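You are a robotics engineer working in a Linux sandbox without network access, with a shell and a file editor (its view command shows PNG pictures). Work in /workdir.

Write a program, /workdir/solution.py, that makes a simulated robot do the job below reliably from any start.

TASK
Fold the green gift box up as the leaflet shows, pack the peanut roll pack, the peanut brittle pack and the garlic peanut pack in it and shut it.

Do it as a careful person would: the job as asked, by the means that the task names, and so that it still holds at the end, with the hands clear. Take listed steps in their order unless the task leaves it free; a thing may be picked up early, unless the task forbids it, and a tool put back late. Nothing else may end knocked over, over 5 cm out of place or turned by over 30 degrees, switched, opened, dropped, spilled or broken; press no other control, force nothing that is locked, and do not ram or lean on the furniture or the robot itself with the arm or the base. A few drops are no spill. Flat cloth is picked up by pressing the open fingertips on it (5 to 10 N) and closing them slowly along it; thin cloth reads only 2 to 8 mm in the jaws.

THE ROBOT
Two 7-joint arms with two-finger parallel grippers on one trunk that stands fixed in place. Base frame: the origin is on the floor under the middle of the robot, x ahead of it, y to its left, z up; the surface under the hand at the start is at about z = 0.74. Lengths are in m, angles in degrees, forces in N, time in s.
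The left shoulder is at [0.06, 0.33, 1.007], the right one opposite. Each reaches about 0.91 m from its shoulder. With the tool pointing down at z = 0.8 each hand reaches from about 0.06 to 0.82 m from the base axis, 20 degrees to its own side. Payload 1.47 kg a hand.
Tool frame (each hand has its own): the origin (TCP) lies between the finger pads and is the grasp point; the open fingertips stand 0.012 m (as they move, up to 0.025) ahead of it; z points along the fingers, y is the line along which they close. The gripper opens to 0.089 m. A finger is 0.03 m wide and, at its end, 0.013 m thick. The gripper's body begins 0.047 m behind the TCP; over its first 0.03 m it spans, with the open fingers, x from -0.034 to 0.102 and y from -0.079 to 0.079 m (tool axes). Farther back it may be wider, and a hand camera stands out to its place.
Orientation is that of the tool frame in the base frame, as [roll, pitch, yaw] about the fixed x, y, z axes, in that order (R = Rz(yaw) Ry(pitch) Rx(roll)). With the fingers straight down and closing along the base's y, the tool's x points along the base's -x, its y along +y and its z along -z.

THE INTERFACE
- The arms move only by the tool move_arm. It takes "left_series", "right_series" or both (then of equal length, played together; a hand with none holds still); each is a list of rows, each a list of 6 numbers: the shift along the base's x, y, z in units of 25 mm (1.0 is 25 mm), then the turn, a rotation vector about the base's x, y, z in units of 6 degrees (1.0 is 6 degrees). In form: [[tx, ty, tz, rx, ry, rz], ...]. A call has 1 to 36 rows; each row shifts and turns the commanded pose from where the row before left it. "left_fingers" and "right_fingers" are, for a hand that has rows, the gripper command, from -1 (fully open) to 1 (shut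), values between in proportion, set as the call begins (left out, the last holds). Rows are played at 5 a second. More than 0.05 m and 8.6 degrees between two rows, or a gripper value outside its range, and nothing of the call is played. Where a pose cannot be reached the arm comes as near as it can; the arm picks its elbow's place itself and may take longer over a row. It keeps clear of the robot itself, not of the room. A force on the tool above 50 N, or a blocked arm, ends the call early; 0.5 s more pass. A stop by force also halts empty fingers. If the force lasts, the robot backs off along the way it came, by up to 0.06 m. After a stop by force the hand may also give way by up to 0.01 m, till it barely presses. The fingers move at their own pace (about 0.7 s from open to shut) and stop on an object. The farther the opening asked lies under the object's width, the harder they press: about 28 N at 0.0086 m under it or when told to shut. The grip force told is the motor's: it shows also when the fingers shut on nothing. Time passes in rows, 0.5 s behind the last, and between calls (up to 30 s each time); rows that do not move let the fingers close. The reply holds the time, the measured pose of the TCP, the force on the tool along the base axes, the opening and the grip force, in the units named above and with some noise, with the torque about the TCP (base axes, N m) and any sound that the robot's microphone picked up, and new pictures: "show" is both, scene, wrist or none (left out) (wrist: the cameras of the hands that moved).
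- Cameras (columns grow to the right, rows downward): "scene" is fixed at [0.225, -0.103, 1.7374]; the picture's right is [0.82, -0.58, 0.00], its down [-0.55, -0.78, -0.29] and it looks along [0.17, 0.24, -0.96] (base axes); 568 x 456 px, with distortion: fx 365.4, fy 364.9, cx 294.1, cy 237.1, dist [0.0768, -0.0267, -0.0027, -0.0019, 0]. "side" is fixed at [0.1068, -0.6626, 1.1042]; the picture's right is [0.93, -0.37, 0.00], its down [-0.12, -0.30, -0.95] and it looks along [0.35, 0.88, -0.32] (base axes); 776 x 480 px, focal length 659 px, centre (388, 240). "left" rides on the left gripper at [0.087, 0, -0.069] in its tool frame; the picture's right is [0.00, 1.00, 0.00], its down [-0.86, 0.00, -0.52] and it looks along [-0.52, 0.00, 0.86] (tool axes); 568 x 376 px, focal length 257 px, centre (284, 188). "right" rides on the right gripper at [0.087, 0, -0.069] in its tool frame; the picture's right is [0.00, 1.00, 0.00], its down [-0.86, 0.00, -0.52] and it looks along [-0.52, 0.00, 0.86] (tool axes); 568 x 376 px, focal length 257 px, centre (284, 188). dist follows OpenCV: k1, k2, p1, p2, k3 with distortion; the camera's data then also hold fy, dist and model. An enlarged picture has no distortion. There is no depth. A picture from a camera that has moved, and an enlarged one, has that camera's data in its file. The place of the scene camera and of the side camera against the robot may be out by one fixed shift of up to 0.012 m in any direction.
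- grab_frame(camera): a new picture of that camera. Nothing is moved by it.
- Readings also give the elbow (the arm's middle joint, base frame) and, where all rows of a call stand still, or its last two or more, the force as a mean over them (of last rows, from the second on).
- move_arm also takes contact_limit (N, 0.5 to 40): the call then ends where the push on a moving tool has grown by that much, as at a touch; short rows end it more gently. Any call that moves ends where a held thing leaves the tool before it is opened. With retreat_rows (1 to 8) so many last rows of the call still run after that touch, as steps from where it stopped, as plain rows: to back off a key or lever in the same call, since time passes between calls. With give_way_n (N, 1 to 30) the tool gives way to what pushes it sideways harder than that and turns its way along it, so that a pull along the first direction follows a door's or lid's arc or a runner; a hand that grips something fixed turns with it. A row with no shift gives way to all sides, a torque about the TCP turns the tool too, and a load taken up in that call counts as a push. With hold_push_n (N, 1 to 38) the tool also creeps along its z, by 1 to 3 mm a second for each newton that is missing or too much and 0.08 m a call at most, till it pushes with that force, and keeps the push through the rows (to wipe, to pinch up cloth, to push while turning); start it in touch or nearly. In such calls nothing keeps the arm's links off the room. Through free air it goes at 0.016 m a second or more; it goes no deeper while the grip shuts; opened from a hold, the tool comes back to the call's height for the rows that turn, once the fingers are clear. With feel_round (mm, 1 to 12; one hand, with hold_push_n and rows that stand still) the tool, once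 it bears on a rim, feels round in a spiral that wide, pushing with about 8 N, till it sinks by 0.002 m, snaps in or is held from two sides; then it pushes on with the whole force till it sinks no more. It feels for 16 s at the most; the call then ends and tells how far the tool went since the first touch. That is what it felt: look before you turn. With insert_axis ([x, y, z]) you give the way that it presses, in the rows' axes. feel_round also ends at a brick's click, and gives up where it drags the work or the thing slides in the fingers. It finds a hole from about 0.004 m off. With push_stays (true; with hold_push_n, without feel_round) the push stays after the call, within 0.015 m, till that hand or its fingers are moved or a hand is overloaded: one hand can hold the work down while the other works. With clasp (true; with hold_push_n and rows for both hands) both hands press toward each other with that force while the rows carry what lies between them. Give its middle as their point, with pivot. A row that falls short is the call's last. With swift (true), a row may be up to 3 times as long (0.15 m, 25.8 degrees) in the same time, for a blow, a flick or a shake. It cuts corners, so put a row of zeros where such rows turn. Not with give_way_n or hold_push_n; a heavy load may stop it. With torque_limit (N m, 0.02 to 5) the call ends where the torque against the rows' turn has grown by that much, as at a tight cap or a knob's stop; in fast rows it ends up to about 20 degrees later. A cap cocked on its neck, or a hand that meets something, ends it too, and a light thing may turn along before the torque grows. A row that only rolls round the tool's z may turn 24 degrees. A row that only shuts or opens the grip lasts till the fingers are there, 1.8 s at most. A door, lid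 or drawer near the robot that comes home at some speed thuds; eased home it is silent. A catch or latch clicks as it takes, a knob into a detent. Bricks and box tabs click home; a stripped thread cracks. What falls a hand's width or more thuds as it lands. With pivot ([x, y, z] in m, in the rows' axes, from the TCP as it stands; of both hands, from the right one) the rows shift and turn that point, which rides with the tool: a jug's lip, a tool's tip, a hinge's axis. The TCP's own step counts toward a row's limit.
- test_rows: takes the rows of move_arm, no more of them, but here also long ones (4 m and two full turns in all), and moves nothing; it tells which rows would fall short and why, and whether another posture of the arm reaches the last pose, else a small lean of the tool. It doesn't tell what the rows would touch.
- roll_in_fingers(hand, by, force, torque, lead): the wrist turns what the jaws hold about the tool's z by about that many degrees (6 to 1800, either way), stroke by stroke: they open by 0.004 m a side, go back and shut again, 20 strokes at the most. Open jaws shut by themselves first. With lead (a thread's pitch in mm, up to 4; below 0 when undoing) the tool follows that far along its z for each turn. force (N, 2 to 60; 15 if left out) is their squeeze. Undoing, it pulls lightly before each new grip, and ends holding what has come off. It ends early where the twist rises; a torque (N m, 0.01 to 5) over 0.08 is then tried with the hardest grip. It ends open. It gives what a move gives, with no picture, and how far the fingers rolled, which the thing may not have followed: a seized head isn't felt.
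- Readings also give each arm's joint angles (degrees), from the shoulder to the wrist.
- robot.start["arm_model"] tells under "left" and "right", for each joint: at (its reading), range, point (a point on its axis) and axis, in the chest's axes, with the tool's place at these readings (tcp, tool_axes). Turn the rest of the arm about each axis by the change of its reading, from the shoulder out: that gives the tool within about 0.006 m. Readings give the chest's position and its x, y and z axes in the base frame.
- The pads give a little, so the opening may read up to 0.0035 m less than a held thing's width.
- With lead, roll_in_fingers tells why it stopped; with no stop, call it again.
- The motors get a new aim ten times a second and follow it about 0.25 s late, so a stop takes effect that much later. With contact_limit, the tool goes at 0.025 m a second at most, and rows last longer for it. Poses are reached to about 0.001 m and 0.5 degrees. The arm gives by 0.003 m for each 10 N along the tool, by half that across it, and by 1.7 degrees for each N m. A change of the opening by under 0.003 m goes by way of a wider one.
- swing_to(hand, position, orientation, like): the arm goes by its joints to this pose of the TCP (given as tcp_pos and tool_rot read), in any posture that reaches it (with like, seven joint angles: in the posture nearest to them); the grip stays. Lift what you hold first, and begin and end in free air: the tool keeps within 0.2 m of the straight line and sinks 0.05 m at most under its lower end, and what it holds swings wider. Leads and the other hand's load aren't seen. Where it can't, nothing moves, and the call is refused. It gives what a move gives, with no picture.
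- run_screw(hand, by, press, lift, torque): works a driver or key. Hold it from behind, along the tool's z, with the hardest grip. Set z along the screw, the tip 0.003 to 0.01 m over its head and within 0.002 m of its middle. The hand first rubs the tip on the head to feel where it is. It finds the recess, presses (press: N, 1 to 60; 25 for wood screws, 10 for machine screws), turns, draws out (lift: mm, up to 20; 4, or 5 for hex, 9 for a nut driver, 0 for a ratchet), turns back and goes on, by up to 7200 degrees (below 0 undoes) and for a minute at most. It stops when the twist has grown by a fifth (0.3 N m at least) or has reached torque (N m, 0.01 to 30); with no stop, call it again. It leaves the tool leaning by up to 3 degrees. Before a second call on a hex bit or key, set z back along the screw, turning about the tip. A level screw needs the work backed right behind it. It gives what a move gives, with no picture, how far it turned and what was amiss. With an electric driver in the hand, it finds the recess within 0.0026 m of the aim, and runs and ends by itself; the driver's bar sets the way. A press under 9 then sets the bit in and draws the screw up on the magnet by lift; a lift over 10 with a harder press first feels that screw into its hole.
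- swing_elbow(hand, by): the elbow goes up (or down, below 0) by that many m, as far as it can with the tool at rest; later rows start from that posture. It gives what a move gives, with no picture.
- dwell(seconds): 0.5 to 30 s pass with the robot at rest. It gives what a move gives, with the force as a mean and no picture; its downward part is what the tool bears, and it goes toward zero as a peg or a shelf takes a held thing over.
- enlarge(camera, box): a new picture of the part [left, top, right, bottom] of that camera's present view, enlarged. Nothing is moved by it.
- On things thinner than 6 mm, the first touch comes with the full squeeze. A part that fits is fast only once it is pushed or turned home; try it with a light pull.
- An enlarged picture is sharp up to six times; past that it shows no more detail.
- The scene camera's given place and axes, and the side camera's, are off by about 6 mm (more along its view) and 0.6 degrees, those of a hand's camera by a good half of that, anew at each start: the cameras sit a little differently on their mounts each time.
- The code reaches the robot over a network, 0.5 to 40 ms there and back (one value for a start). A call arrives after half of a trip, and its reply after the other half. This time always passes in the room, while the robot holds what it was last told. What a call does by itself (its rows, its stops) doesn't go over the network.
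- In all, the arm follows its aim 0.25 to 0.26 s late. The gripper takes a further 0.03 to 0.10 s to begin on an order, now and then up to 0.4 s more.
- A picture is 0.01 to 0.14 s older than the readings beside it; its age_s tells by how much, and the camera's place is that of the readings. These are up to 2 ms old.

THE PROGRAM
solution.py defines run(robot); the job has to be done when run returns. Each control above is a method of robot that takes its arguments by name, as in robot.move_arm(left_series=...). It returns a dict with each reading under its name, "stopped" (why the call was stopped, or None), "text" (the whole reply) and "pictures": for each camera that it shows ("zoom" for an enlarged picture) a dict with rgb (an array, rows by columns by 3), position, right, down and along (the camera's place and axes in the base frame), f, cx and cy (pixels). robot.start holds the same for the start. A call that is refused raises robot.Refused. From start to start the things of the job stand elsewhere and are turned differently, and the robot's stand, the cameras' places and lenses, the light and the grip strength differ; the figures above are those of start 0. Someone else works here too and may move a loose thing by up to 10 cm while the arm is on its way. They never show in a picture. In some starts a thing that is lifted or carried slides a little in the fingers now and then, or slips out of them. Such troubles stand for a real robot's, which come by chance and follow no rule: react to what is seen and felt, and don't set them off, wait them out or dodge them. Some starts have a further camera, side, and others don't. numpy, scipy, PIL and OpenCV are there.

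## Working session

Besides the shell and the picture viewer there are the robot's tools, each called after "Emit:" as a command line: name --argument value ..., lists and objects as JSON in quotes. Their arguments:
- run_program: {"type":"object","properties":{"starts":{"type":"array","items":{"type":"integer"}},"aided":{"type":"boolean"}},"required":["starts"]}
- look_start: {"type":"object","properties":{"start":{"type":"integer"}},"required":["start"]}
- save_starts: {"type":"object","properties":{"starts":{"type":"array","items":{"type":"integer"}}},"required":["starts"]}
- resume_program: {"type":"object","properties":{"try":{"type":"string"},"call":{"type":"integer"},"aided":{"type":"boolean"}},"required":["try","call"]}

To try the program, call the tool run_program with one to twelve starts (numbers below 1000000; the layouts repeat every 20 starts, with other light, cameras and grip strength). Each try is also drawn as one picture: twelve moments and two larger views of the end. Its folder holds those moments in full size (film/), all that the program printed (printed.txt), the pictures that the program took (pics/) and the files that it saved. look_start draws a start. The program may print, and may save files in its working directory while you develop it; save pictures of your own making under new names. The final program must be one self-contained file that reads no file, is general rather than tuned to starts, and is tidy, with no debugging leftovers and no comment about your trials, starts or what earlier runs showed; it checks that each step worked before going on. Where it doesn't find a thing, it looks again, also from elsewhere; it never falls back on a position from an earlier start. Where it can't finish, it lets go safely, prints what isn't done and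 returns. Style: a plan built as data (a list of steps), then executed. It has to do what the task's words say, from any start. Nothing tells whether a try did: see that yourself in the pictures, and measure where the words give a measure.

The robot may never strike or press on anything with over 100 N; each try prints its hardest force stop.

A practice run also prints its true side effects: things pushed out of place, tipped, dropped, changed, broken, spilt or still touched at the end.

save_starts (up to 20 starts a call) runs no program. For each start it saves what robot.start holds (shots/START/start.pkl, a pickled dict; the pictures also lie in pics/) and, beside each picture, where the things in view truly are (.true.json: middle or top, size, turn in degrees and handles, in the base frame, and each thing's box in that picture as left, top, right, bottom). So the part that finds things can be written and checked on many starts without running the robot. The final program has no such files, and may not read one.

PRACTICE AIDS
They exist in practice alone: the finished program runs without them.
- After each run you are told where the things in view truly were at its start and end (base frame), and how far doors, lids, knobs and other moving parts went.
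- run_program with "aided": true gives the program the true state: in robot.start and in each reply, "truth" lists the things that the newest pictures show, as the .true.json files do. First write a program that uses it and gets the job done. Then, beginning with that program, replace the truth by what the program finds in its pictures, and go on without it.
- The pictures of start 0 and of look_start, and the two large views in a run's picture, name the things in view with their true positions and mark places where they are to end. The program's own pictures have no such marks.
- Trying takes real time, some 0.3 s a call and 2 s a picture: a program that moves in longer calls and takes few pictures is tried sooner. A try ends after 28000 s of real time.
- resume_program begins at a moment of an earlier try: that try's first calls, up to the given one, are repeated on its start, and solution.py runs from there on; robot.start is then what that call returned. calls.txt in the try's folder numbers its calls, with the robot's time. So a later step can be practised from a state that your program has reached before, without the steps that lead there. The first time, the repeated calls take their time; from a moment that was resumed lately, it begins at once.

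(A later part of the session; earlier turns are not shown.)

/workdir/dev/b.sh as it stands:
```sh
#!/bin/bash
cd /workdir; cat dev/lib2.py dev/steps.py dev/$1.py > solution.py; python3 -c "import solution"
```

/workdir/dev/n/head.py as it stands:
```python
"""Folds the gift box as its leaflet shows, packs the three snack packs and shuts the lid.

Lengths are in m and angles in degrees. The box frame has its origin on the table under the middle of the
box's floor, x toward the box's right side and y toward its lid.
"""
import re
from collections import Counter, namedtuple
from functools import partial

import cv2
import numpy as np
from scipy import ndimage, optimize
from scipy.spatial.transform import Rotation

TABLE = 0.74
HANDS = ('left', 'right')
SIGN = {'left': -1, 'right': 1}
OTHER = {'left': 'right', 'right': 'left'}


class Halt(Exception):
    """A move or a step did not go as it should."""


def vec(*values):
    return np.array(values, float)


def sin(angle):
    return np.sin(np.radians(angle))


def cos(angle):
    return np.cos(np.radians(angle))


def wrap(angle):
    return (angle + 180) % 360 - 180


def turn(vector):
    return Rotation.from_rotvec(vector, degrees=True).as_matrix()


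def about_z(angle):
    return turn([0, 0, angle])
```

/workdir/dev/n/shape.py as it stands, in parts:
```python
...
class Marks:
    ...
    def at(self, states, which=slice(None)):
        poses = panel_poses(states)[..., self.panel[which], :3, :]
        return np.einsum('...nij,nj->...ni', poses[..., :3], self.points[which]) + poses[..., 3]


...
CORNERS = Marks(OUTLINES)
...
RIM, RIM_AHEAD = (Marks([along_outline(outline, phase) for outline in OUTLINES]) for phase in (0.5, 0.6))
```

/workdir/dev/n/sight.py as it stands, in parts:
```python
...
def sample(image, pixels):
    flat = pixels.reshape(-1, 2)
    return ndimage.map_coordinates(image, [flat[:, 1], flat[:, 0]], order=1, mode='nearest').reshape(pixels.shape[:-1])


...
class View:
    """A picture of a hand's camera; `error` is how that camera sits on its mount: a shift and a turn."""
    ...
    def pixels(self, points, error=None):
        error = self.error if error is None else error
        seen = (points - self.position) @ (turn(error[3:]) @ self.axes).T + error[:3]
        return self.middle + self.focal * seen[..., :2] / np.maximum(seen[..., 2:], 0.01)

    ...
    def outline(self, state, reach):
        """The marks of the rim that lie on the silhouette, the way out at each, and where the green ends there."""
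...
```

```bash
cd /workdir/dev/n; cat > vt.py <<'E'
# dev: offline vision tests on k*.pk2
import sys,glob,pickle,time,re,numpy as np,cv2
D='/workdir/dev/n/'
exec(''.join(open(D+f).read() for f in ('head.py','rig.py','shape.py','folds.py','place.py','sight.py','job.py')))
np.set_printoptions(precision=2,suppress=True,linewidth=220)
def load(f):
    d=pickle.load(open(glob.glob(f)[0],'rb')); d['views']=[View(*r,d['errors'][r[0]]) for r in d['raw']]; return d
def draw(v,state,reach=3,k=2):
    im=cv2.resize(np.clip(v.colours,0,255).astype('u1')[...,::-1],None,fx=k,fy=k,interpolation=cv2.INTER_CUBIC)
    for poly in np.split((v.pixels(CORNERS.at(state))+.5)*k-.5,CORNERS.breaks): cv2.polylines(im,[np.round(poly*16).astype('i4')],True,(255,0,255),1,cv2.LINE_AA,4)
    w,o,e,fo=v.outline(state,reach); p=v.pixels(RIM.at(state))[w]
    for a,b,g in zip(e,p,fo): cv2.circle(im,tuple(np.round((((a if g else b)+.5)*k-.5)*16).astype(int).tolist()),20,(0,255,255) if g else (0,0,255),-1,cv2.LINE_AA,4)
    return im
def topview(V,free,step=.0035):
    X,Y=np.meshgrid(np.arange(.9,.12,-step),np.arange(.65,-.55,-step),indexing='ij'); P=np.stack([X,Y,X*0+TABLE],-1); acc=0; n=0
    for v in V:
        px=v.pixels(P); w=sample(v.clear,px)[...,None]*1.; acc=acc+w*np.stack([sample(v.colours[...,k],px) for k in (2,1,0)],-1); n=n+w
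    im=(acc/np.maximum(n,1)).astype('u1'); F=ndimage.map_coordinates(free*1.,[(X-.1)/.005,(Y+.6)/.005],order=1)>.5
    im[F^ndimage.binary_erosion(F)]=(255,255,0); return im
def tile(ims,c,out='/workdir/v/m.png'):
    ims=list(ims)+[ims[0]*0]*(-len(ims)%c); cv2.imwrite(out,np.vstack([np.hstack(ims[i:i+c]) for i in range(0,len(ims),c)]))
E
cat > /tmp/e.py <<'E'
exec(open('/workdir/dev/n/vt.py').read()); ims=[]
for r in sorted(glob.glob('/workdir/runs/058*')):
    d=load(r+'/k*survey*'); V=d['views']; im=topview(V,d['room'][1]>0); cv2.putText(im,r.split('start')[1],(5,22),0,.7,(0,0,255),2); ims.append(im)
    card=np.median(np.concatenate([v.chroma[v.green>.99] for v in V if v.hand=='right']),0)
    p=load(sorted(glob.glob(r+'/k*pack_roll*'))[0]); v=p['views'][0]; o=[]
    for k,t in p['older'].items():
        if k.endswith(('pack','tray')):
            g=np.array([(x,y,0) for x in np.linspace(-.038,.038,20) for y in np.linspace(-.017,.017,10)]) if 'pack' in k else np.array([(x,y,-.012) for x in (-.053,.053) for y in np.linspace(-.1,.1,20)])
            px=v.pixels(g@about_z(t['yaw']).T+vec(*t['centre'])+(0,0,.01)); c=np.stack([sample(v.chroma[...,i],px) for i in (0,1)],-1)
            o.append((k.split()[-2][:3]+k[0],np.median(c,0)-card+(-.5,.33)))
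    print(r[-7:],card,*['%s%s'%a for a in sorted(o,key=lambda a:a[0])],[l.split()[4 if 'None' not in l else 3] for l in open(r+'/log.txt') if 'None' in l].__len__())
tile(ims,4)
E
python3 /tmp/e.py
```

```text
_start0 [-0.5   0.23] brip[0.8  0.17] peag[-0.07  0.1 ] rolp[0.04 0.59] snas[0.38 0.44] 8
_start1 [-0.34  0.36] brip[0.82 0.17] peag[-0.15 -0.01] rolp[-0.01  1.75] snas[0.41 0.47] 0
start10 [-0.35  0.38] brip[0.86 0.21] peag[-0.05  0.12] rolp[0.13 1.31] snas[0.45 0.5 ] 0
start11 [-0.32  0.33] brip[0.89 0.21] peag[-0.06  0.12] rolp[0.13 1.33] snas[0.5  0.62] 0
start13 [-0.42  0.33] brip[0.97 0.25] peag[-0.06  0.11] rolp[0.13 1.46] snas[0.47 0.6 ] 0
start15 [-0.45  0.26] brip[0.9  0.21] peag[-0.04  0.13] rolp[0.15 1.4 ] snas[0.49 0.61] 0
start16 [-0.41  0.32] brip[0.86 0.21] peag[-0.04  0.13] rolp[0.15 1.64] snas[0.5  0.59] 0
_start3 [-0.39  0.27] brip[1.   0.23] peag[-0.07  0.11] rolp[0.14 1.45] snas[0.47 0.55] 0
_start4 [-0.37  0.33] brip[0.93 0.24] peag[-0.07  0.1 ] rolp[0.12 1.41] snas[0.46 0.57] 0
_start6 [-0.43  0.29] brip[0.93 0.2 ] peag[-0.05  0.12] rolp[0.11 0.67] snas[0.42 0.44] 2
_start7 [-0.42  0.28] brip[0.92 0.2 ] peag[-0.05  0.09] rolp[0.13 1.75] snas[0.43 0.46] 0
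_start9 [-0.4   0.28] brip[0.83 0.2 ] peag[-0.05  0.13] rolp[0.12 1.36] snas[0.49 0.66] 0
```

View /workdir/v/m.png

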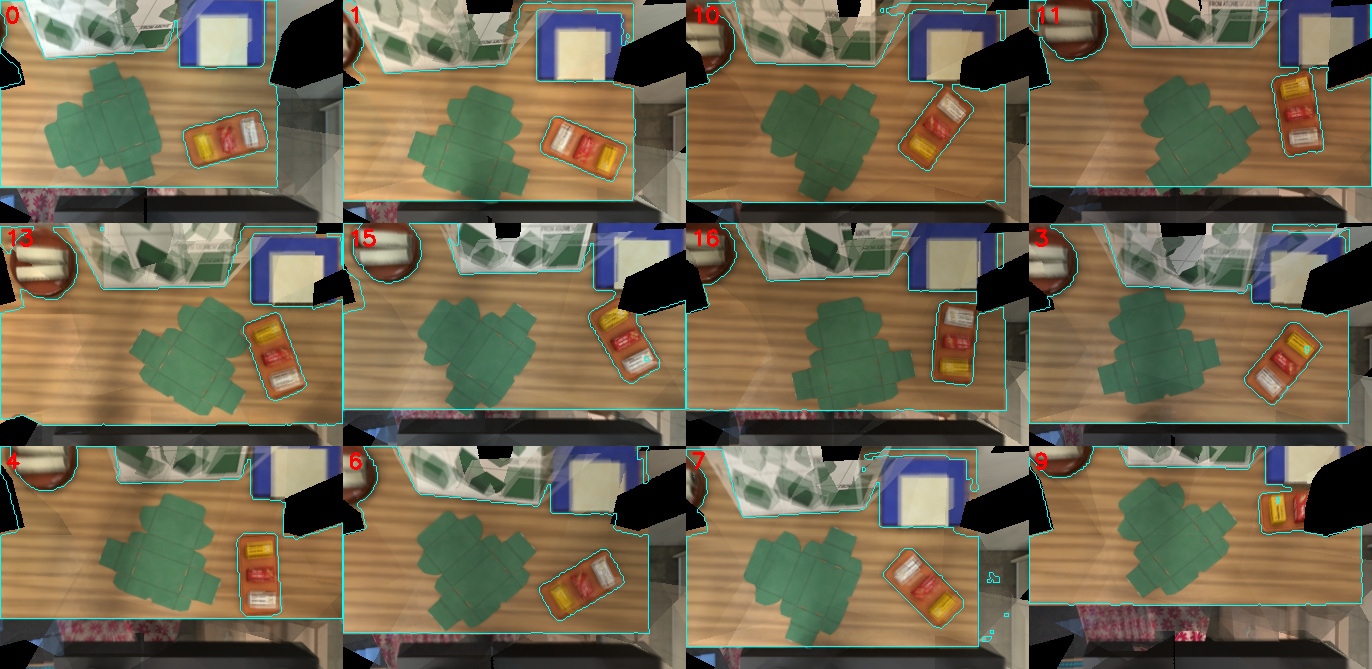

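```bash
cd /workdir/dev/n; wc -l *.py; cat b.sh; cat sight.py
```

```text
   92 aid.py
    9 ed.py
  552 folds.py
   48 head.py
  213 job.py
  138 main0.py
   19 mkdata.py
   31 model.py
  127 place.py
   29 plantest.py
   15 rectify.py
  265 rig.py
   80 shape.py
  251 sight.py
   25 tfit.py
   21 vt.py
 1915 total
#!/bin/bash
# b.sh 'python overrides' : development build
cd /workdir/dev/n; (cat head.py rig.py shape.py folds.py place.py sight.py job.py aid.py; echo "$1") > /workdir/solution.py; cd /workdir; python3 -c "import solution"
# ---------------------------------------------------------------- seeing

CAMERA_DOUBT = vec(0.003, 0.003, 0.007, 0.4, 0.4, 0.4)


def ramp(value, low, high):
    return np.clip((value - low) / (high - low), 0, 1)


def sample(image, pixels):
    flat = pixels.reshape(-1, 2)
    return ndimage.map_coordinates(image, [flat[:, 1], flat[:, 0]], order=1, mode='nearest').reshape(pixels.shape[:-1])


def fill(image, polygon):
    cv2.fillPoly(image, [np.round(16 * np.clip(polygon, -5e3, 5e3)).astype(np.int32)], 1, shift=4)


class View:
    """A picture of a hand's camera; `error` is how that camera sits on its mount: a shift and a turn."""

    def __init__(self, hand, picture, tool, opening, error):
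        self.hand, self.error = hand, error
        self.position, self.focal = np.array(picture['position']), picture['f']
        self.axes = np.array([picture['right'], picture['down'], picture['along']])
        self.middle = vec(picture['cx'], picture['cy']) - 0.5
        self.colours = cv2.GaussianBlur(picture['rgb'].astype(np.float32), (0, 0), 0.7)
        red, green, blue = np.moveaxis(self.colours, 2, 0)
        total = red + green + blue + 10
        self.tint, self.brightness = green - red, total / 3
        self.chroma = np.log((self.colours[..., :2] + 4) / (self.colours[..., 1:] + 4))
        self.green = ramp(self.tint / total, 0.03, 0.08) * ramp((green - blue) / total, 0, 0.04)
        self.clear = self._clear_of_fingers(tool, opening)
        self.evidence = cv2.resize(np.where(self.clear, 2 * self.green - 1, self.green), None, fx=0.5, fy=0.5,
                                   interpolation=cv2.INTER_AREA)

    def _clear_of_fingers(self, tool, opening):
        hidden = np.zeros(self.green.shape, np.uint8)
        for side in (-1, 1):
            finger = [(x, side * (opening / 2 + y), z) for x in (-0.018, 0.018) for y, z in (
                (-0.004, reach_of_tips(opening) + 0.003), (0.016, reach_of_tips(opening) + 0.003),
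                (-0.004, -0.03), (0.018, -0.015), (0.04, -0.03))]
            fill(hidden, cv2.convexHull(self.pixels(tool[0] + np.array(finger) @ tool[1].T).astype(np.float32))[:, 0])
        hidden[[0, 1, -2, -1]] = hidden[:, [0, 1, -2, -1]] = 1
        return 1 - hidden

    def pixels(self, points, error=None):
        error = self.error if error is None else error
        seen = (points - self.position) @ (turn(error[3:]) @ self.axes).T + error[:3]
        return self.middle + self.focal * seen[..., :2] / np.maximum(seen[..., 2:], 0.01)

    def on_level(self, pixels, height):
        """The points that far above the table which the pixels show."""
        axes = turn(self.error[3:]) @ self.axes
        origin = self.position - self.error[:3] @ axes
        rays = np.c_[(pixels - self.middle) / self.focal, np.ones(len(pixels))] @ axes
        return origin + rays * (TABLE + height - origin[2]) / np.minimum(rays[:, 2:], -1e-3)

    def silhouette(self, corners, scale):
        image = np.zeros((int(self.green.shape[0] * scale), int(self.green.shape[1] * scale)), np.uint8)
        for polygon in np.split((corners + 0.5) * scale - 0.5, CORNERS.breaks):
            fill(image, polygon)
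        return image

    def overlap(self, states):
        """For each state, the green pixels less the other ones that the box would cover."""
        return np.array([4 * cv2.sumElems(self.evidence * self.silhouette(corners, 0.5))[0]
                         for corners in self.pixels(CORNERS.at(states))])

    def outline(self, state, reach):
        """The marks of the rim that lie on the silhouette, the way out at each, and where the green ends there."""
        pixels = self.pixels(RIM.at(state))
        ahead = self.pixels(RIM_AHEAD.at(state)) - pixels
        length = np.linalg.norm(ahead, axis=1, keepdims=True)
        out = ahead[:, ::-1] * (1, -1) / np.maximum(length, 1e-9)
        cover = self.silhouette(self.pixels(CORNERS.at(state)), 4)

        def across(image, steps, scale=1):
            return sample(image, (pixels[:, None] + np.asarray(steps)[:, None] * out[:, None] + 0.5) * scale - 0.5)

        out = out * np.where(across(cover, [2], 4) > 0, -1, 1)
        which = np.flatnonzero((across(cover, [0.5, 1.5, 3, 4.5], 4).max(axis=1) == 0) & (length[:, 0] > 0.1)
                               & (across(cover, [-1, -2.5], 4).min(axis=1) > 0)
                               & (across(self.clear, [-2, 3]).min(axis=1) > 0))
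        pixels, out = pixels[which], out[which]
        steps = np.arange(-reach - 2, reach + 2.1, 0.5)
        green = across(self.green, steps)
        drop = np.minimum(green[:, :-8], green[:, 2:-6]) - np.maximum(green[:, 7:-1], green[:, 8:])
        best = np.argmax(drop - 0.03 * np.abs(steps[4:-4]), axis=1)
        found = drop[np.arange(len(best)), best] > 0.6
        pixels = pixels + steps[4 + best][:, None] * out
        steps = np.arange(-2.5, 2.6, 0.5)
        slope = np.maximum(-np.diff(across(self.tint, steps), axis=1), 1e-6) ** 2
        pixels = pixels + (slope @ (steps[1:] - 0.25) / slope.sum(axis=1))[:, None] * out
        return which, out, pixels, found


def merit(views, states, expected, doubt):
    strange = np.minimum(((states - expected) / doubt) ** 2, 9).sum(axis=1)
    return sum(view.overlap(states) for view in views) - 20 * strange


def rough_fit(views, state, expected, doubt):
    """Turns one hinge at a time, and shifts the box, so that its silhouettes cover the most green."""
    def varied(i, values):
        states = np.tile(state, (len(values), 1))
        states[:, i] = values
        return states[np.argmax(merit(views, states, expected, doubt))]

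    for span in (1, 0.4):
        for i in (0, 1, 2, 0, 1):
            state = varied(i, state[i] + span * np.linspace(-1, 1, 11) * (15 if i == 2 else 0.025))
        for i in 3 + np.flatnonzero(doubt[3:] > 4):
            state = varied(i, np.r_[state[i], np.arange(-24, 145, 8)] if span == 1 else state[i] + np.arange(-16, 17, 4))
    return state


def fine_fit(views, state, expected, doubt, calibrate=False):
    """Draws the silhouettes onto the edges of the green; returns the state and the share of them that it explains.

    With `calibrate`, the errors of the cameras are fitted too.
    """
    size = len(state)
    errors = {view.hand: view.error for view in views} if calibrate else {}
    values = np.concatenate([state, *errors.values()])
    expected = np.concatenate([expected, np.zeros(6 * len(errors))])
    doubt = np.concatenate([doubt, np.tile(CAMERA_DOUBT, len(errors))])
    nudge = np.r_[1e-4, 1e-4, np.full(size - 2, 0.05), np.tile(CAMERA_DOUBT / 20, len(errors))]
    for reach, spread in ((10, 5), (8, 3), (6, 2), (4, 1.2), (3, 0.8), (3, 0.8), (3, 0.8)):
        rows, gaps, marks = [], [], 0
        for view in views:
            which, out, edge, found = view.outline(values[:size], reach)
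            marks += len(which)
            which, out, edge = which[found], out[found], edge[found]
            points = RIM.at(values[:size] + np.r_[np.zeros((1, size)), np.diag(nudge[:size])], which)
            offsets = np.sum((view.pixels(points) - edge) * out, axis=-1)
            row = np.zeros((len(which), len(values)))
            row[:, :size] = (offsets[1:] - offsets[0]).T
            for k, step in enumerate(np.diag(CAMERA_DOUBT / 20) if calibrate else []):
                column = size + 6 * list(errors).index(view.hand) + k
                row[:, column] = np.sum((view.pixels(points[0], view.error + step) - edge) * out, axis=1) - offsets[0]
            rows.append(row / nudge)
            gaps.append(offsets[0])
        rows, gaps = np.concatenate(rows), np.concatenate(gaps)
        trust = 0.5 / (1 + (gaps / spread) ** 2) ** 2
        pull = 1 / (doubt ** 2 + (values - expected) ** 2 / 4)
        values = values - np.linalg.solve(rows.T @ (rows * trust[:, None]) + np.diag(pull),
                                          rows.T @ (trust * gaps) + pull * (values - expected))
        for error, fitted in zip(errors.values(), values[size:].reshape(-1, 6)):
            error[:] = fitted
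    return values[:size], np.count_nonzero(np.abs(gaps) < 1.5) / max(marks, 60)


def likely_places(views, state):
    """Tries the box all over the table and returns the few places where it would cover the most green."""
    shape = INSIDE.at(np.r_[0, 0, 0, state[3:]])
    grid = np.array([(x, y, 0) for x in np.arange(0.24, 0.75, 0.015) for y in np.arange(-0.25, 0.55, 0.015)])
    places = []
    for yaw in range(-180, 180, 10):
        points = grid[:, None] + shape @ about_z(yaw).T
        greens = sum(sample(view.evidence, view.pixels(points) / 2).sum(axis=1) for view in views)
        places.append(np.r_[grid[np.argmax(greens), :2], yaw, state[3:]])
    scores = sum(view.overlap(np.array(places)) for view in views)
    peaks = np.flatnonzero(scores == ndimage.maximum_filter1d(scores, 5, mode='wrap'))
    return [places[i] for i in sorted(peaks, key=lambda i: -scores[i])[:4]]


def best_fit(views, guesses, expected, doubt):
    """The best of the fits begun from each of the guesses, and the share of its outline that the pictures show."""
    fits = []
    for guess in guesses:
        state, share = fine_fit(views, rough_fit(views, guess, guess, doubt), guess, doubt)
        fits.append((merit(views, state[None], expected, doubt)[0] * (1 + 0.1 * share), state, share))
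    return max(fits, key=lambda fit: fit[0])[1:]


TRAY_FLOOR = 0.004
CUBE = np.array([(x, y, z) for x in (-0.5, 0.5) for y in (-0.5, 0.5) for z in (0, 1)])
Pack = namedtuple('Pack', 'foot yaw size match')


def pack_colour(view, name):
    """The pixels in the colour of a pack: the roll is yellow, the brittle red and the garlic peanuts white."""
    redness, yellowness = np.moveaxis(view.chroma, 2, 0)
    mask = {'roll': (yellowness > 1.0) & (redness < 0.52),
            'brittle': (redness > 0.95) & (yellowness < 0.4),
            'garlic': (np.abs(redness - 0.03) < 0.22) & (np.abs(yellowness) < 0.22) & (view.brightness > 70)}[name]
    mask = cv2.medianBlur((mask & (view.brightness > 30)).astype(np.uint8), 3)
    return cv2.morphologyEx(mask, cv2.MORPH_CLOSE, np.ones((5, 5)))


def shared_area(first, second):
    """The share of two convex outlines' joint area that lies in both."""
    common = cv2.intersectConvexConvex(first, second)[0]
    return common / (cv2.contourArea(first) + cv2.contourArea(second) - common)


def find_pack(view, name):
    """The patch of the pack's colour that has its shape best, lying flat or on its edge; None if there is none."""
    fits = []
    for patch in cv2.findContours(pack_colour(view, name), cv2.RETR_EXTERNAL, cv2.CHAIN_APPROX_SIMPLE)[0]:
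        patch = cv2.convexHull(patch).astype(np.float32)
        middle, sides, angle = cv2.minAreaRect(1000 * view.on_level(patch[:, 0], 0.015)[:, :2].astype(np.float32))
        if not (28 < min(sides) < 85 and 70 < max(sides) < 135 and 200 < middle[0] < 850 and abs(middle[1]) < 550):
            continue
        for size, favour in ((PACK_SIZE, 1), (np.take(PACK_SIZE, [0, 2, 1]), 0.93)):
            def misfit(place):
                corners = (CUBE * size) @ about_z(place[2]).T + vec(*place[:2] / 1000, TABLE + TRAY_FLOOR)
                return -shared_area(cv2.convexHull(view.pixels(corners).astype(np.float32)), patch)

            start = vec(*middle, angle + 90 * (sides[1] > sides[0]))
            fit = optimize.minimize(misfit, start, method='Nelder-Mead', options={
                'initial_simplex': start + np.r_[np.zeros((1, 3)), 6 * np.eye(3)], 'xatol': 0.1, 'fatol': 0.001})
            fits.append(Pack(vec(*fit.x[:2] / 1000, TRAY_FLOOR), fit.x[2], size, -fit.fun * favour))
    return max((pack for pack in fits if pack.match > 0.78), key=lambda pack: pack.match, default=None)


def packs_inside(views, frame):
    """The names of the packs that the pictures show in the box."""
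    def area(view, name):
        rows, columns = np.nonzero(pack_colour(view, name) & view.clear)
        points = (view.on_level(np.c_[columns, rows], 0.022) - vec(*frame[:2], 0)) @ about_z(frame[2])
        points = points[(np.abs(points[:, 0]) < 0.09) & (np.abs(points[:, 1]) < 0.055)]
        return len(np.unique(np.round(points[:, :2] / 0.004), axis=0)) * 0.004 ** 2

    return {name for name in SEATS if max(area(view, name) for view in views) > 0.3 * PACK_SIZE[0] * PACK_SIZE[1]}


def free_table(views, state):
    """For each cell of the map, whether it is bare wood or lies under the flat blank."""
    cells = np.stack(np.meshgrid(*map(np.arange, MAP_SHAPE), indexing='ij'), axis=-1)
    points = np.concatenate([MAP_ORIGIN + MAP_CELL * cells, np.full((*MAP_SHAPE, 1), TABLE)], axis=-1)
    blank = np.zeros(MAP_SHAPE, np.uint8)
    for polygon in np.split((CORNERS.at(state)[:, :2] - MAP_ORIGIN) / MAP_CELL, CORNERS.breaks):
        fill(blank, polygon[:, ::-1])
    gap = MAP_CELL * ndimage.distance_transform_edt(1 - blank)
    votes = np.zeros(MAP_SHAPE)
    for view in views:
        pixels = view.pixels(points)
        seen = sample(view.clear, pixels) > 0
        chroma = np.stack([sample(view.chroma[..., k], pixels) for k in (0, 1)], axis=-1)
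        beside = seen & (gap > 0.01) & (gap < 0.04)
        if np.count_nonzero(beside) > 200:
            wood = np.all(np.abs(chroma - np.median(chroma[beside], axis=0)) < (0.13, 0.17), axis=-1)
            brightness = sample(view.brightness, pixels)
            votes += seen * np.where(wood & (brightness > 0.55 * np.median(brightness[beside])), 1, -0.8)
    free = ndimage.binary_opening((votes > 0) | (gap < 0.008), np.ones((3, 3)))
    free[:np.argmax(free[:, 110:220].mean(axis=1) > 0.6)] = False
    return free
```

```bash
cd /workdir/dev/n; cat job.py; cat aid.py
```

```text
# ---------------------------------------------------------------- the job

SURVEY = [{'left': Pose((0.42, 0.32, 0.32), 195), 'right': Pose((0.42, -0.04, 0.32), 165)},
          {'left': Pose((0.47, 0.32, HIGH), 0), 'right': Pose((0.47, -0.04, HIGH), 0)}]
PACK_LOOKOUTS = [Pose((x, y, HIGH), az) for x, y, az in (
    (0.42, -0.22, 175), (0.55, -0.27, 180), (0.33, -0.3, 170), (0.42, -0.02, 150), (0.47, -0.2, 0))]


class Job:
    """What is known of the box and the table. A fold notes in `box` the angles that it should leave behind,
    and `look` puts those that the cameras show in their place."""

    def __init__(self, robot):
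        self.rig = Rig(robot)
        self.box = dict.fromkeys(HINGES, 0.0)
        self.camera_errors = {hand: np.zeros(6) for hand in HANDS}
        self.seen = self.room = None
        self.stowed, self.parted = set(), False
        self.failed_carries, self.attempts = [], Counter()

    def locked(self, hand):
        return self.box[hand + ' top'] > 75 and self.box[hand + ' outer'] > 80

    def view(self, hand):
        rig = self.rig
        return View(hand, rig.picture(hand), rig.tool(hand), rig.opening(hand), self.camera_errors[hand])

    def views_from(self, poses):
        self.rig.gather({hand: self.rig.local(pose) for hand, pose in poses.items()})
        return [self.view(hand) for hand in poses]

    def views_of_box(self):
        """Pictures from two opposite corners, so that every edge is seen from two sides."""
        middle = np.clip(self.rig.frame[:2], (0.42, -0.02), (0.53, 0.25))
        return self.views_from({hand: Pose((*middle + 0.15 * vec(cos(az), sin(az)), 0.31), az, 5 * vec(cos(az), sin(az)))
                                for hand, az in LOOK_FROM.items()})

    def note(self, state):
        self.seen = state
        self.rig.frame = (state[0], state[1], wrap(state[2] + 60) - 60)
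        self.box.update(zip(HINGES, state[3:]))

    def survey(self):
        """Finds the flat blank, learns from it how the cameras sit, and maps the free part of the table."""
        flat, doubt = np.zeros(3 + len(HINGES)), np.r_[1, 1, 90, np.full(len(HINGES), 0.3)]
        for hand, pose in SURVEY[0].items():
            self.rig.swing(hand, pose)
        for _ in range(3):
            views = [view for poses in SURVEY for view in self.views_from(poses)]
            state, _ = best_fit(views, likely_places(views, flat), flat, doubt)
            self.note(state)
            views += self.views_of_box()
            for _ in range(2):
                state, share = fine_fit(views, state, np.r_[state[:3], flat[3:]], doubt, calibrate=True)
            if share > 0.85:
                self.note(state)
                self.room = room_in(free_table(views, state))
                self.peek('survey', views, share)
                return
            for error in self.camera_errors.values():
                error[:] = 0
        raise Halt('the flat box is nowhere to be seen')

    def doubt(self):
        """How far the box's place and each of its angles may be from what is expected."""
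        doubt = {name: 1 if name.endswith('top') else 10 for name in HINGES}
        for hand in filter(self.locked, HANDS):
            doubt.update({name: 1 for name in HINGES if name.startswith(hand) and not name.endswith('wing')},
                         front=2, back=4)
        return np.r_[0.01, 0.01, 5, list(doubt.values())]

    def look(self):
        expected, doubt = np.r_[self.rig.frame, list(self.box.values())], self.doubt()
        guesses = [expected, self.seen]
        views = self.views_of_box()
        state, share = best_fit(views, guesses, expected, doubt)
        self.peek('look', views, share, state, expected)
        for poses in SURVEY:
            if share > 0.6:
                break
            views += self.views_from(poses)
            places = [place for guess in guesses for place in likely_places(views, guess)[:2]]
            state, share = best_fit(views, [state] + places, expected, doubt)
            self.peek('again', views, share, state, expected)
        if share < 0.45:
            raise Halt('the box does not stand on the table in any shape that I know')
        self.note(state)
        if self.locked('left') and self.box['lid'] < 20:
            self.stowed = packs_inside(views, self.rig.frame)

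    def search_for(self, name):
        for pose in PACK_LOOKOUTS:
            pack = find_pack(self.views_from({'right': pose})[0], name)
            if pack:
                return pack
        raise Halt(f'the {name} pack is nowhere to be seen')

    def carry_for(self, stage, gain):
        return best_carry(self.room, stage, self.rig.frame, self.box, gain, self.failed_carries)


def carry(job, stage, gain):
    edges, goal = job.carry_for(stage, gain)
    job.failed_carries.append(edges)
    if edges is None:
        carry_by_wall(job.rig, job.box, goal)
    else:
        carry_flat(job.rig, edges, goal)
    job.failed_carries.pop()


# needs: steps that are seen to before each attempt; a step that is not `vital` may stay undone
Step = namedtuple('Step', 'name act done needs tries vital', defaults=((), 4, True))


def placing(stage, purpose, gain=2.5):
    return Step(f'move the box to a handy place for {purpose}', partial(carry, stage=stage, gain=gain),
                lambda job: job.carry_for(stage, gain) is None, vital=False)


def past(**angles):
    """A test whether any of the named hinges is folded past its angle."""
    return lambda job: any(job.box[name.replace('_', ' ')] > angle for name, angle in angles.items())


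def wall_steps():
    in_reach = placing(WALLS_STAGE, 'the long walls', 20)
    handle = Step('stand the tuck flap up', raise_tuck, past(tuck=40))
    return [placing(WALLS_STAGE, 'the long walls'),
            Step('raise the front wall', raise_front, past(front=70), [in_reach], 5),
            Step('raise the back wall', swing_back, past(back=35), [in_reach, handle]),
            Step('crease the back wall', press_back, past(back=68), [in_reach])]


def ear_step(hand):
    return Step(f'fold the {hand} ears in', partial(fold_ears, hand=hand),
                lambda job: min(job.box[f'{hand} front ear'], job.box[f'{hand} back ear']) >= EAR_IN,
                [placing(SIDES_STAGE, 'the sides', 20)])


def side_step(hand):
    handle = Step(f'stand the {hand} inner wall up', partial(lift_flap, hand=hand),
                  lambda job: sum(job.box[f'{hand} {part}'] for part in ('outer', 'top', 'inner')) > 36)
    return Step(f'raise the {hand} outer wall', partial(raise_side, hand=hand), past(**{f'{hand}_outer': 36}),
                [placing(SIDES_STAGE, 'the sides', 20), handle])


def roll_step(hand):
    return Step(f'roll the {hand} inner wall over till its tabs click', partial(roll_side, hand=hand),
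                lambda job: job.locked(hand), [placing(ROLL_STAGE[hand], f'the {hand} tabs')], 3)


def pack_step(name, *needs):
    return Step(f'put the {name} pack in the box', partial(stow_pack, name=name), lambda job: name in job.stowed,
                [placing(LID_STAGE, 'packing', 20), *needs])


def lid_steps():
    wings = [Step(f'fold the {hand} lid wing', partial(fold_wing, hand=hand), past(**{f'{hand}_wing': 83}), vital=False)
             for hand in ('right', 'left')]
    tuck = Step('fold the tuck flap', fold_tuck, past(tuck=55), [placing(LID_STAGE, 'the lid')])
    return [*wings, tuck, Step('shut the lid', shut_lid, past(lid=70), [*wings, tuck], 3),
            Step('press the lid home', press_lid, lambda job: job.box['back'] + job.box['lid'] > 177, (), 2, False)]


PLAN = [
    *wall_steps(),
    placing(SIDES_STAGE, 'the sides'),
    ear_step('left'), ear_step('right'),
    side_step('left'), side_step('right'),
    roll_step('right'), roll_step('left'),
    placing(LID_STAGE, 'packing'),
    pack_step('roll'), pack_step('brittle'),
    pack_step('garlic', Step('make room between the packs', part_packs, lambda job: job.parted, tries=2, vital=False)),
    *lid_steps(),
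]


def carry_out(job, step):
    """Tries a step till the cameras show it done."""
    while not step.done(job):
        if job.attempts[step.name] >= step.tries:
            if step.vital:
                raise Halt(f'I could not {step.name}')
            return
        for need in step.needs:
            carry_out(job, need)
        job.attempts[step.name] += 1
        job.peek('begin', step.name)
        try:
            step.act(job)
        except Halt as halt:
            print(f'Trying to {step.name}: {halt}.')
            job.peek('halt')
            job.rig.retrace()
        job.look()


def run(robot):
    job, left_to_do = Job(robot), list(PLAN)
    try:
        job.survey()
        while left_to_do:
            carry_out(job, left_to_do[0])
            left_to_do.pop(0)
        print('The box is folded, packed and shut.')
    except Halt as halt:
        print(f'Stopped: {halt}. Not done: ' + '; '.join(step.name for step in left_to_do if step.vital) + '.')
        try:
            job.rig.grip(left=0.05, right=0.05)
            job.rig.withdraw(*HANDS, height=HIGH)
        except Halt as halt:
            print(f'The hands could not be lifted clear: {halt}.')


# ---- development only: logging against the truth, which the job never sees
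import os, pickle, time
START=int(os.getcwd().split('start')[-1]) if 'start' in os.getcwd() else 0
np.set_printoptions(precision=1,suppress=True,linewidth=200)
def tname(n):
    n=n.replace('green gift box ','')
    return {'front wall':'front','back wall':'back','tuck flap':'tuck'}.get(n,n.replace(' outer wall',' outer').replace(' inner wall',' inner').replace(' wall top',' top').replace('lid wing','wing').replace('lid ','') if n!='lid' else n)
def short(k): return ''.join(w[0] for w in k.split()).upper() if ' ' in k else k[0].upper()
class Counted:
    def __init__(s,r): s._r=r; s.n=0; s.start=r.start; s.Refused=r.Refused; s.T={}; s.tn=0; s.t0=time.time()
    def __getattr__(s,k):
        f=getattr(s._r,k)
        def call(**kw):
            s.n+=1; r=f(**kw)
            for t in r.get('truth') or []: s.T[tname(t['name'])]=dict(t,n=s.n)
            if k in('move_arm','swing_to'):
                s.tn=s.n
                extra=[l for l in r['text'].split('\n') if not l.startswith(('clock','left_','right_','chest','left joints','right joints','truth')) and 'as much as was asked' not in l and 'stops so far' not in l and 'force on the tool changed' not in l and 'mean' not in l]
                if extra: LOG('   !!',s.n,' | '.join(extra)[:200])
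            return r
        return call
    def fresh(s): return {k:t for k,t in s.T.items() if t['n']>s.tn}
def LOG(*a): print(*a,file=open('log.txt','a'))
def zoom(job,P,half,cam='scene'):
    R=job.rig.robot; c=job.cams[cam]; d=np.array(P)-c['position']; z=d@c['along']
    u=c['cx']+c['f']*(d@c['right'])/z; v=c['cy']+c['f']*(d@c['down'])/z; k=c['f']*half/z; H,W=c['rgb'].shape[:2]
    return R.enlarge(camera=cam,box=[int(max(0,u-k*W/H)),int(max(0,v-k)),int(min(W,u+k*W/H)),int(min(H,v+k))])['pictures']['zoom']
def SAY(*a): pass
PEEK=('halt',); SYNC=False; FIRST=None; STATE=None; LAST=None
_view=Job.view
def view(job,hand):
    rig=job.rig; p=rig.picture(hand); v=View(hand,p,rig.tool(hand),rig.opening(hand),job.camera_errors[hand]); v.raw=(hand,p,rig.tool(hand),rig.opening(hand)); job.lastview=v
    return v
Job.view=view
_find=find_pack
def find_pack(v,name):
    p=_find(v,name); R=JOB.rig.robot; keep(JOB,'pack_'+name,[v]); t=[t for k,t in R.fresh().items() if name in k and k.endswith('pack')]
    LOG('   pack',R.n,name,None if p is None else '%s %.0f m%.2f h%.2f'%(p.foot[:2]*1000,p.yaw,p.match,p.size[2]),t and (t[0]['centre'],t[0]['yaw'],t[0]['tilt'])); return p
def keep(job,tag,views,**more):
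    R=job.rig.robot
    pickle.dump(dict(raw=[v.raw for v in views],truth=R.fresh(),older=dict(R.T),errors=job.camera_errors,seen=job.seen,box=dict(job.box),**more),open('k%03d_%s.pk2'%(R.n,tag),'wb'))
def state_line(s): return ' '.join('%s%.0f'%(short(h),a) for h,a in zip(HINGES,s[3:]) if abs(a)>4 and not (h[-3:] in('ear','top','ner','ter') and a>84))
def peek(job,tag,*a):
    rig=job.rig; R=rig.robot
    if tag=='begin':
        job.stepname=a[0]; LOG('#',R.n,a[0],'t=%.0f real=%.0f'%(rig.reply['clock'],time.time()-R.t0))
        pickle.dump({k:getattr(job,k) for k in ('box','camera_errors','seen','room','stowed','parted')}|dict(frame=rig.frame,room=tuple(job.room)),open('j%03d.pk'%R.n,'wb'))
        if LAST and LAST in a[0]: raise SystemExit
    elif tag=='survey':
        keep(job,tag,a[0],room=tuple(job.room)); t=R.T.get('green gift box'); s=job.seen
        print('survey q%.2f'%a[1],np.round(s[:3]*(1000,1000,1)),t and ((s[:2]-t['centre'][:2])*1000,round(wrap(s[2]-t['yaw']),1)))
    elif tag in('look','again'):
        views,share,s,exp=a; T=R.fresh(); name=''.join(w[:5] for w in job.stepname.replace('the ','').split()[:3]); keep(job,name+('' if tag=='look' else '_again'),views,expected=exp,doubt=job.doubt(),state=s)
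        t=T.get('green gift box'); d=about_z(-exp[2])[:2,:2]@(s[:2]-exp[:2])*1000; err=''
        if t: err=' E%s %.0f%s'%(about_z(-s[2])[:2,:2]@(s[:2]-t['centre'][:2])*1000,wrap(2*(s[2]-t['yaw']))/2,' TILT %d'%t['tilt'] if t['tilt'] else '')
        bad=' '.join('%s=%.0f'%(short(h),T[h]['now']) for h,x in zip(HINGES,s[3:]) if h in T and abs(T[h]['now']-x)>(6 if h[-3:] in('ear','top','ner') else 3))
        packs=[(k.split()[-2][0],np.round(about_z(-s[2])@(vec(*t['centre'])-vec(s[0],s[1],TABLE))*1000).astype(int).tolist(),round(wrap(t['yaw']-s[2])%180),t['tilt']) for k,t in T.items() if k.endswith('pack') and np.hypot(t['centre'][0]-s[0],t['centre'][1]-s[1])<.1]
        LOG(' >',R.n,tag,'q%.2f'%share,np.round(s[:3]*(1000,1000,1)),'moved',d,'%.0f'%wrap(s[2]-exp[2]),state_line(s),'|',err,bad,packs or '')
        print(R.n,name,'q%.2f'%share*int(share<.7),bad,'TILT'*('TILT' in err))
    else:
        LOG('   .',R.n,tag,*(np.round(rig.force(h)).astype(int) for h in HANDS),*(np.round(rig.measured(h)*1000).astype(int) for h in HANDS),*('%.1f'%(1000*rig.opening(h)) for h in HANDS),*([np.round(rig.reply[h+'_joint angles']) for h in HANDS] if tag=='halt' else []))
        if tag in('lifted','above') and 'packs' in PEEK:
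            keep(job,tag,[job.view('right')]); tool=rig.tool('right')
            LOG('     held',[(k.split()[-2],tool[1].T@(vec(*t['centre'])-tool[0])*1000,t['tilt']) for k,t in R.fresh().items() if k.endswith('pack') and np.linalg.norm(vec(*t['centre'])-tool[0])<.05])
        elif tag.startswith(PEEK):
            f=rig.frame
            for cam in job.cams: cv2.imwrite('%s%03d_%s.jpg'%('p' if cam=='scene' else 's',R.n,tag.replace(' ','_')),zoom(job,(f[0]+.02,f[1],TABLE+.07),.17,cam)['rgb'][...,::-1])
            LOG('     ',' '.join('%s=%.0f'%(short(k),t['now']) for k,t in R.fresh().items() if abs(t.get('now',0))>2.5))
Job.peek=peek
_init=Job.__init__; _survey=Job.survey; _run=run; _gather=Rig.gather
def init(job,robot):
    global JOB; JOB=job; _init(job,robot); job.stepname='resume'
    job.cams={c:p for c,p in (robot.start.get('pictures') or {}).items() if c in('scene','side')}
def survey(job):
    if STATE is None: return _survey(job)
    job.cams={'scene':job.rig.robot.grab_frame(camera='scene')['pictures']['scene']}
    try: job.cams['side']=job.rig.robot.grab_frame(camera='side')['pictures']['side']
    except Exception: pass
    d=pickle.load(open(STATE,'rb')); job.rig.frame=d.pop('frame'); job.__dict__.update(d); job.room=Room(*job.room)
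def gather(rig,poses):
    _gather(rig,poses)
    for hand,P in poses.items() if SYNC else ():
        point,az,lean,tip=rig._in_base(hand,P); axes=attitude(az,lean)
        rig.call('swing_to',hand=hand,position=(point-axes@tip).tolist(),like=rig.reply[hand+'_joint angles'],orientation=Rotation.from_matrix(axes).as_euler('xyz',degrees=True).tolist()); rig.take_measured(hand)
Job.__init__=init; Job.survey=survey; Rig.gather=gather
def run(robot):
    if FIRST: PLAN[:]=PLAN[[FIRST in s.name for s in PLAN].index(True):]
    try: _run(Counted(robot))
    except SystemExit: pass
    R=JOB.rig.robot; print('END',R.n,'t=%.0f real=%.0f'%(JOB.rig.reply['clock'],time.time()-R.t0))
```

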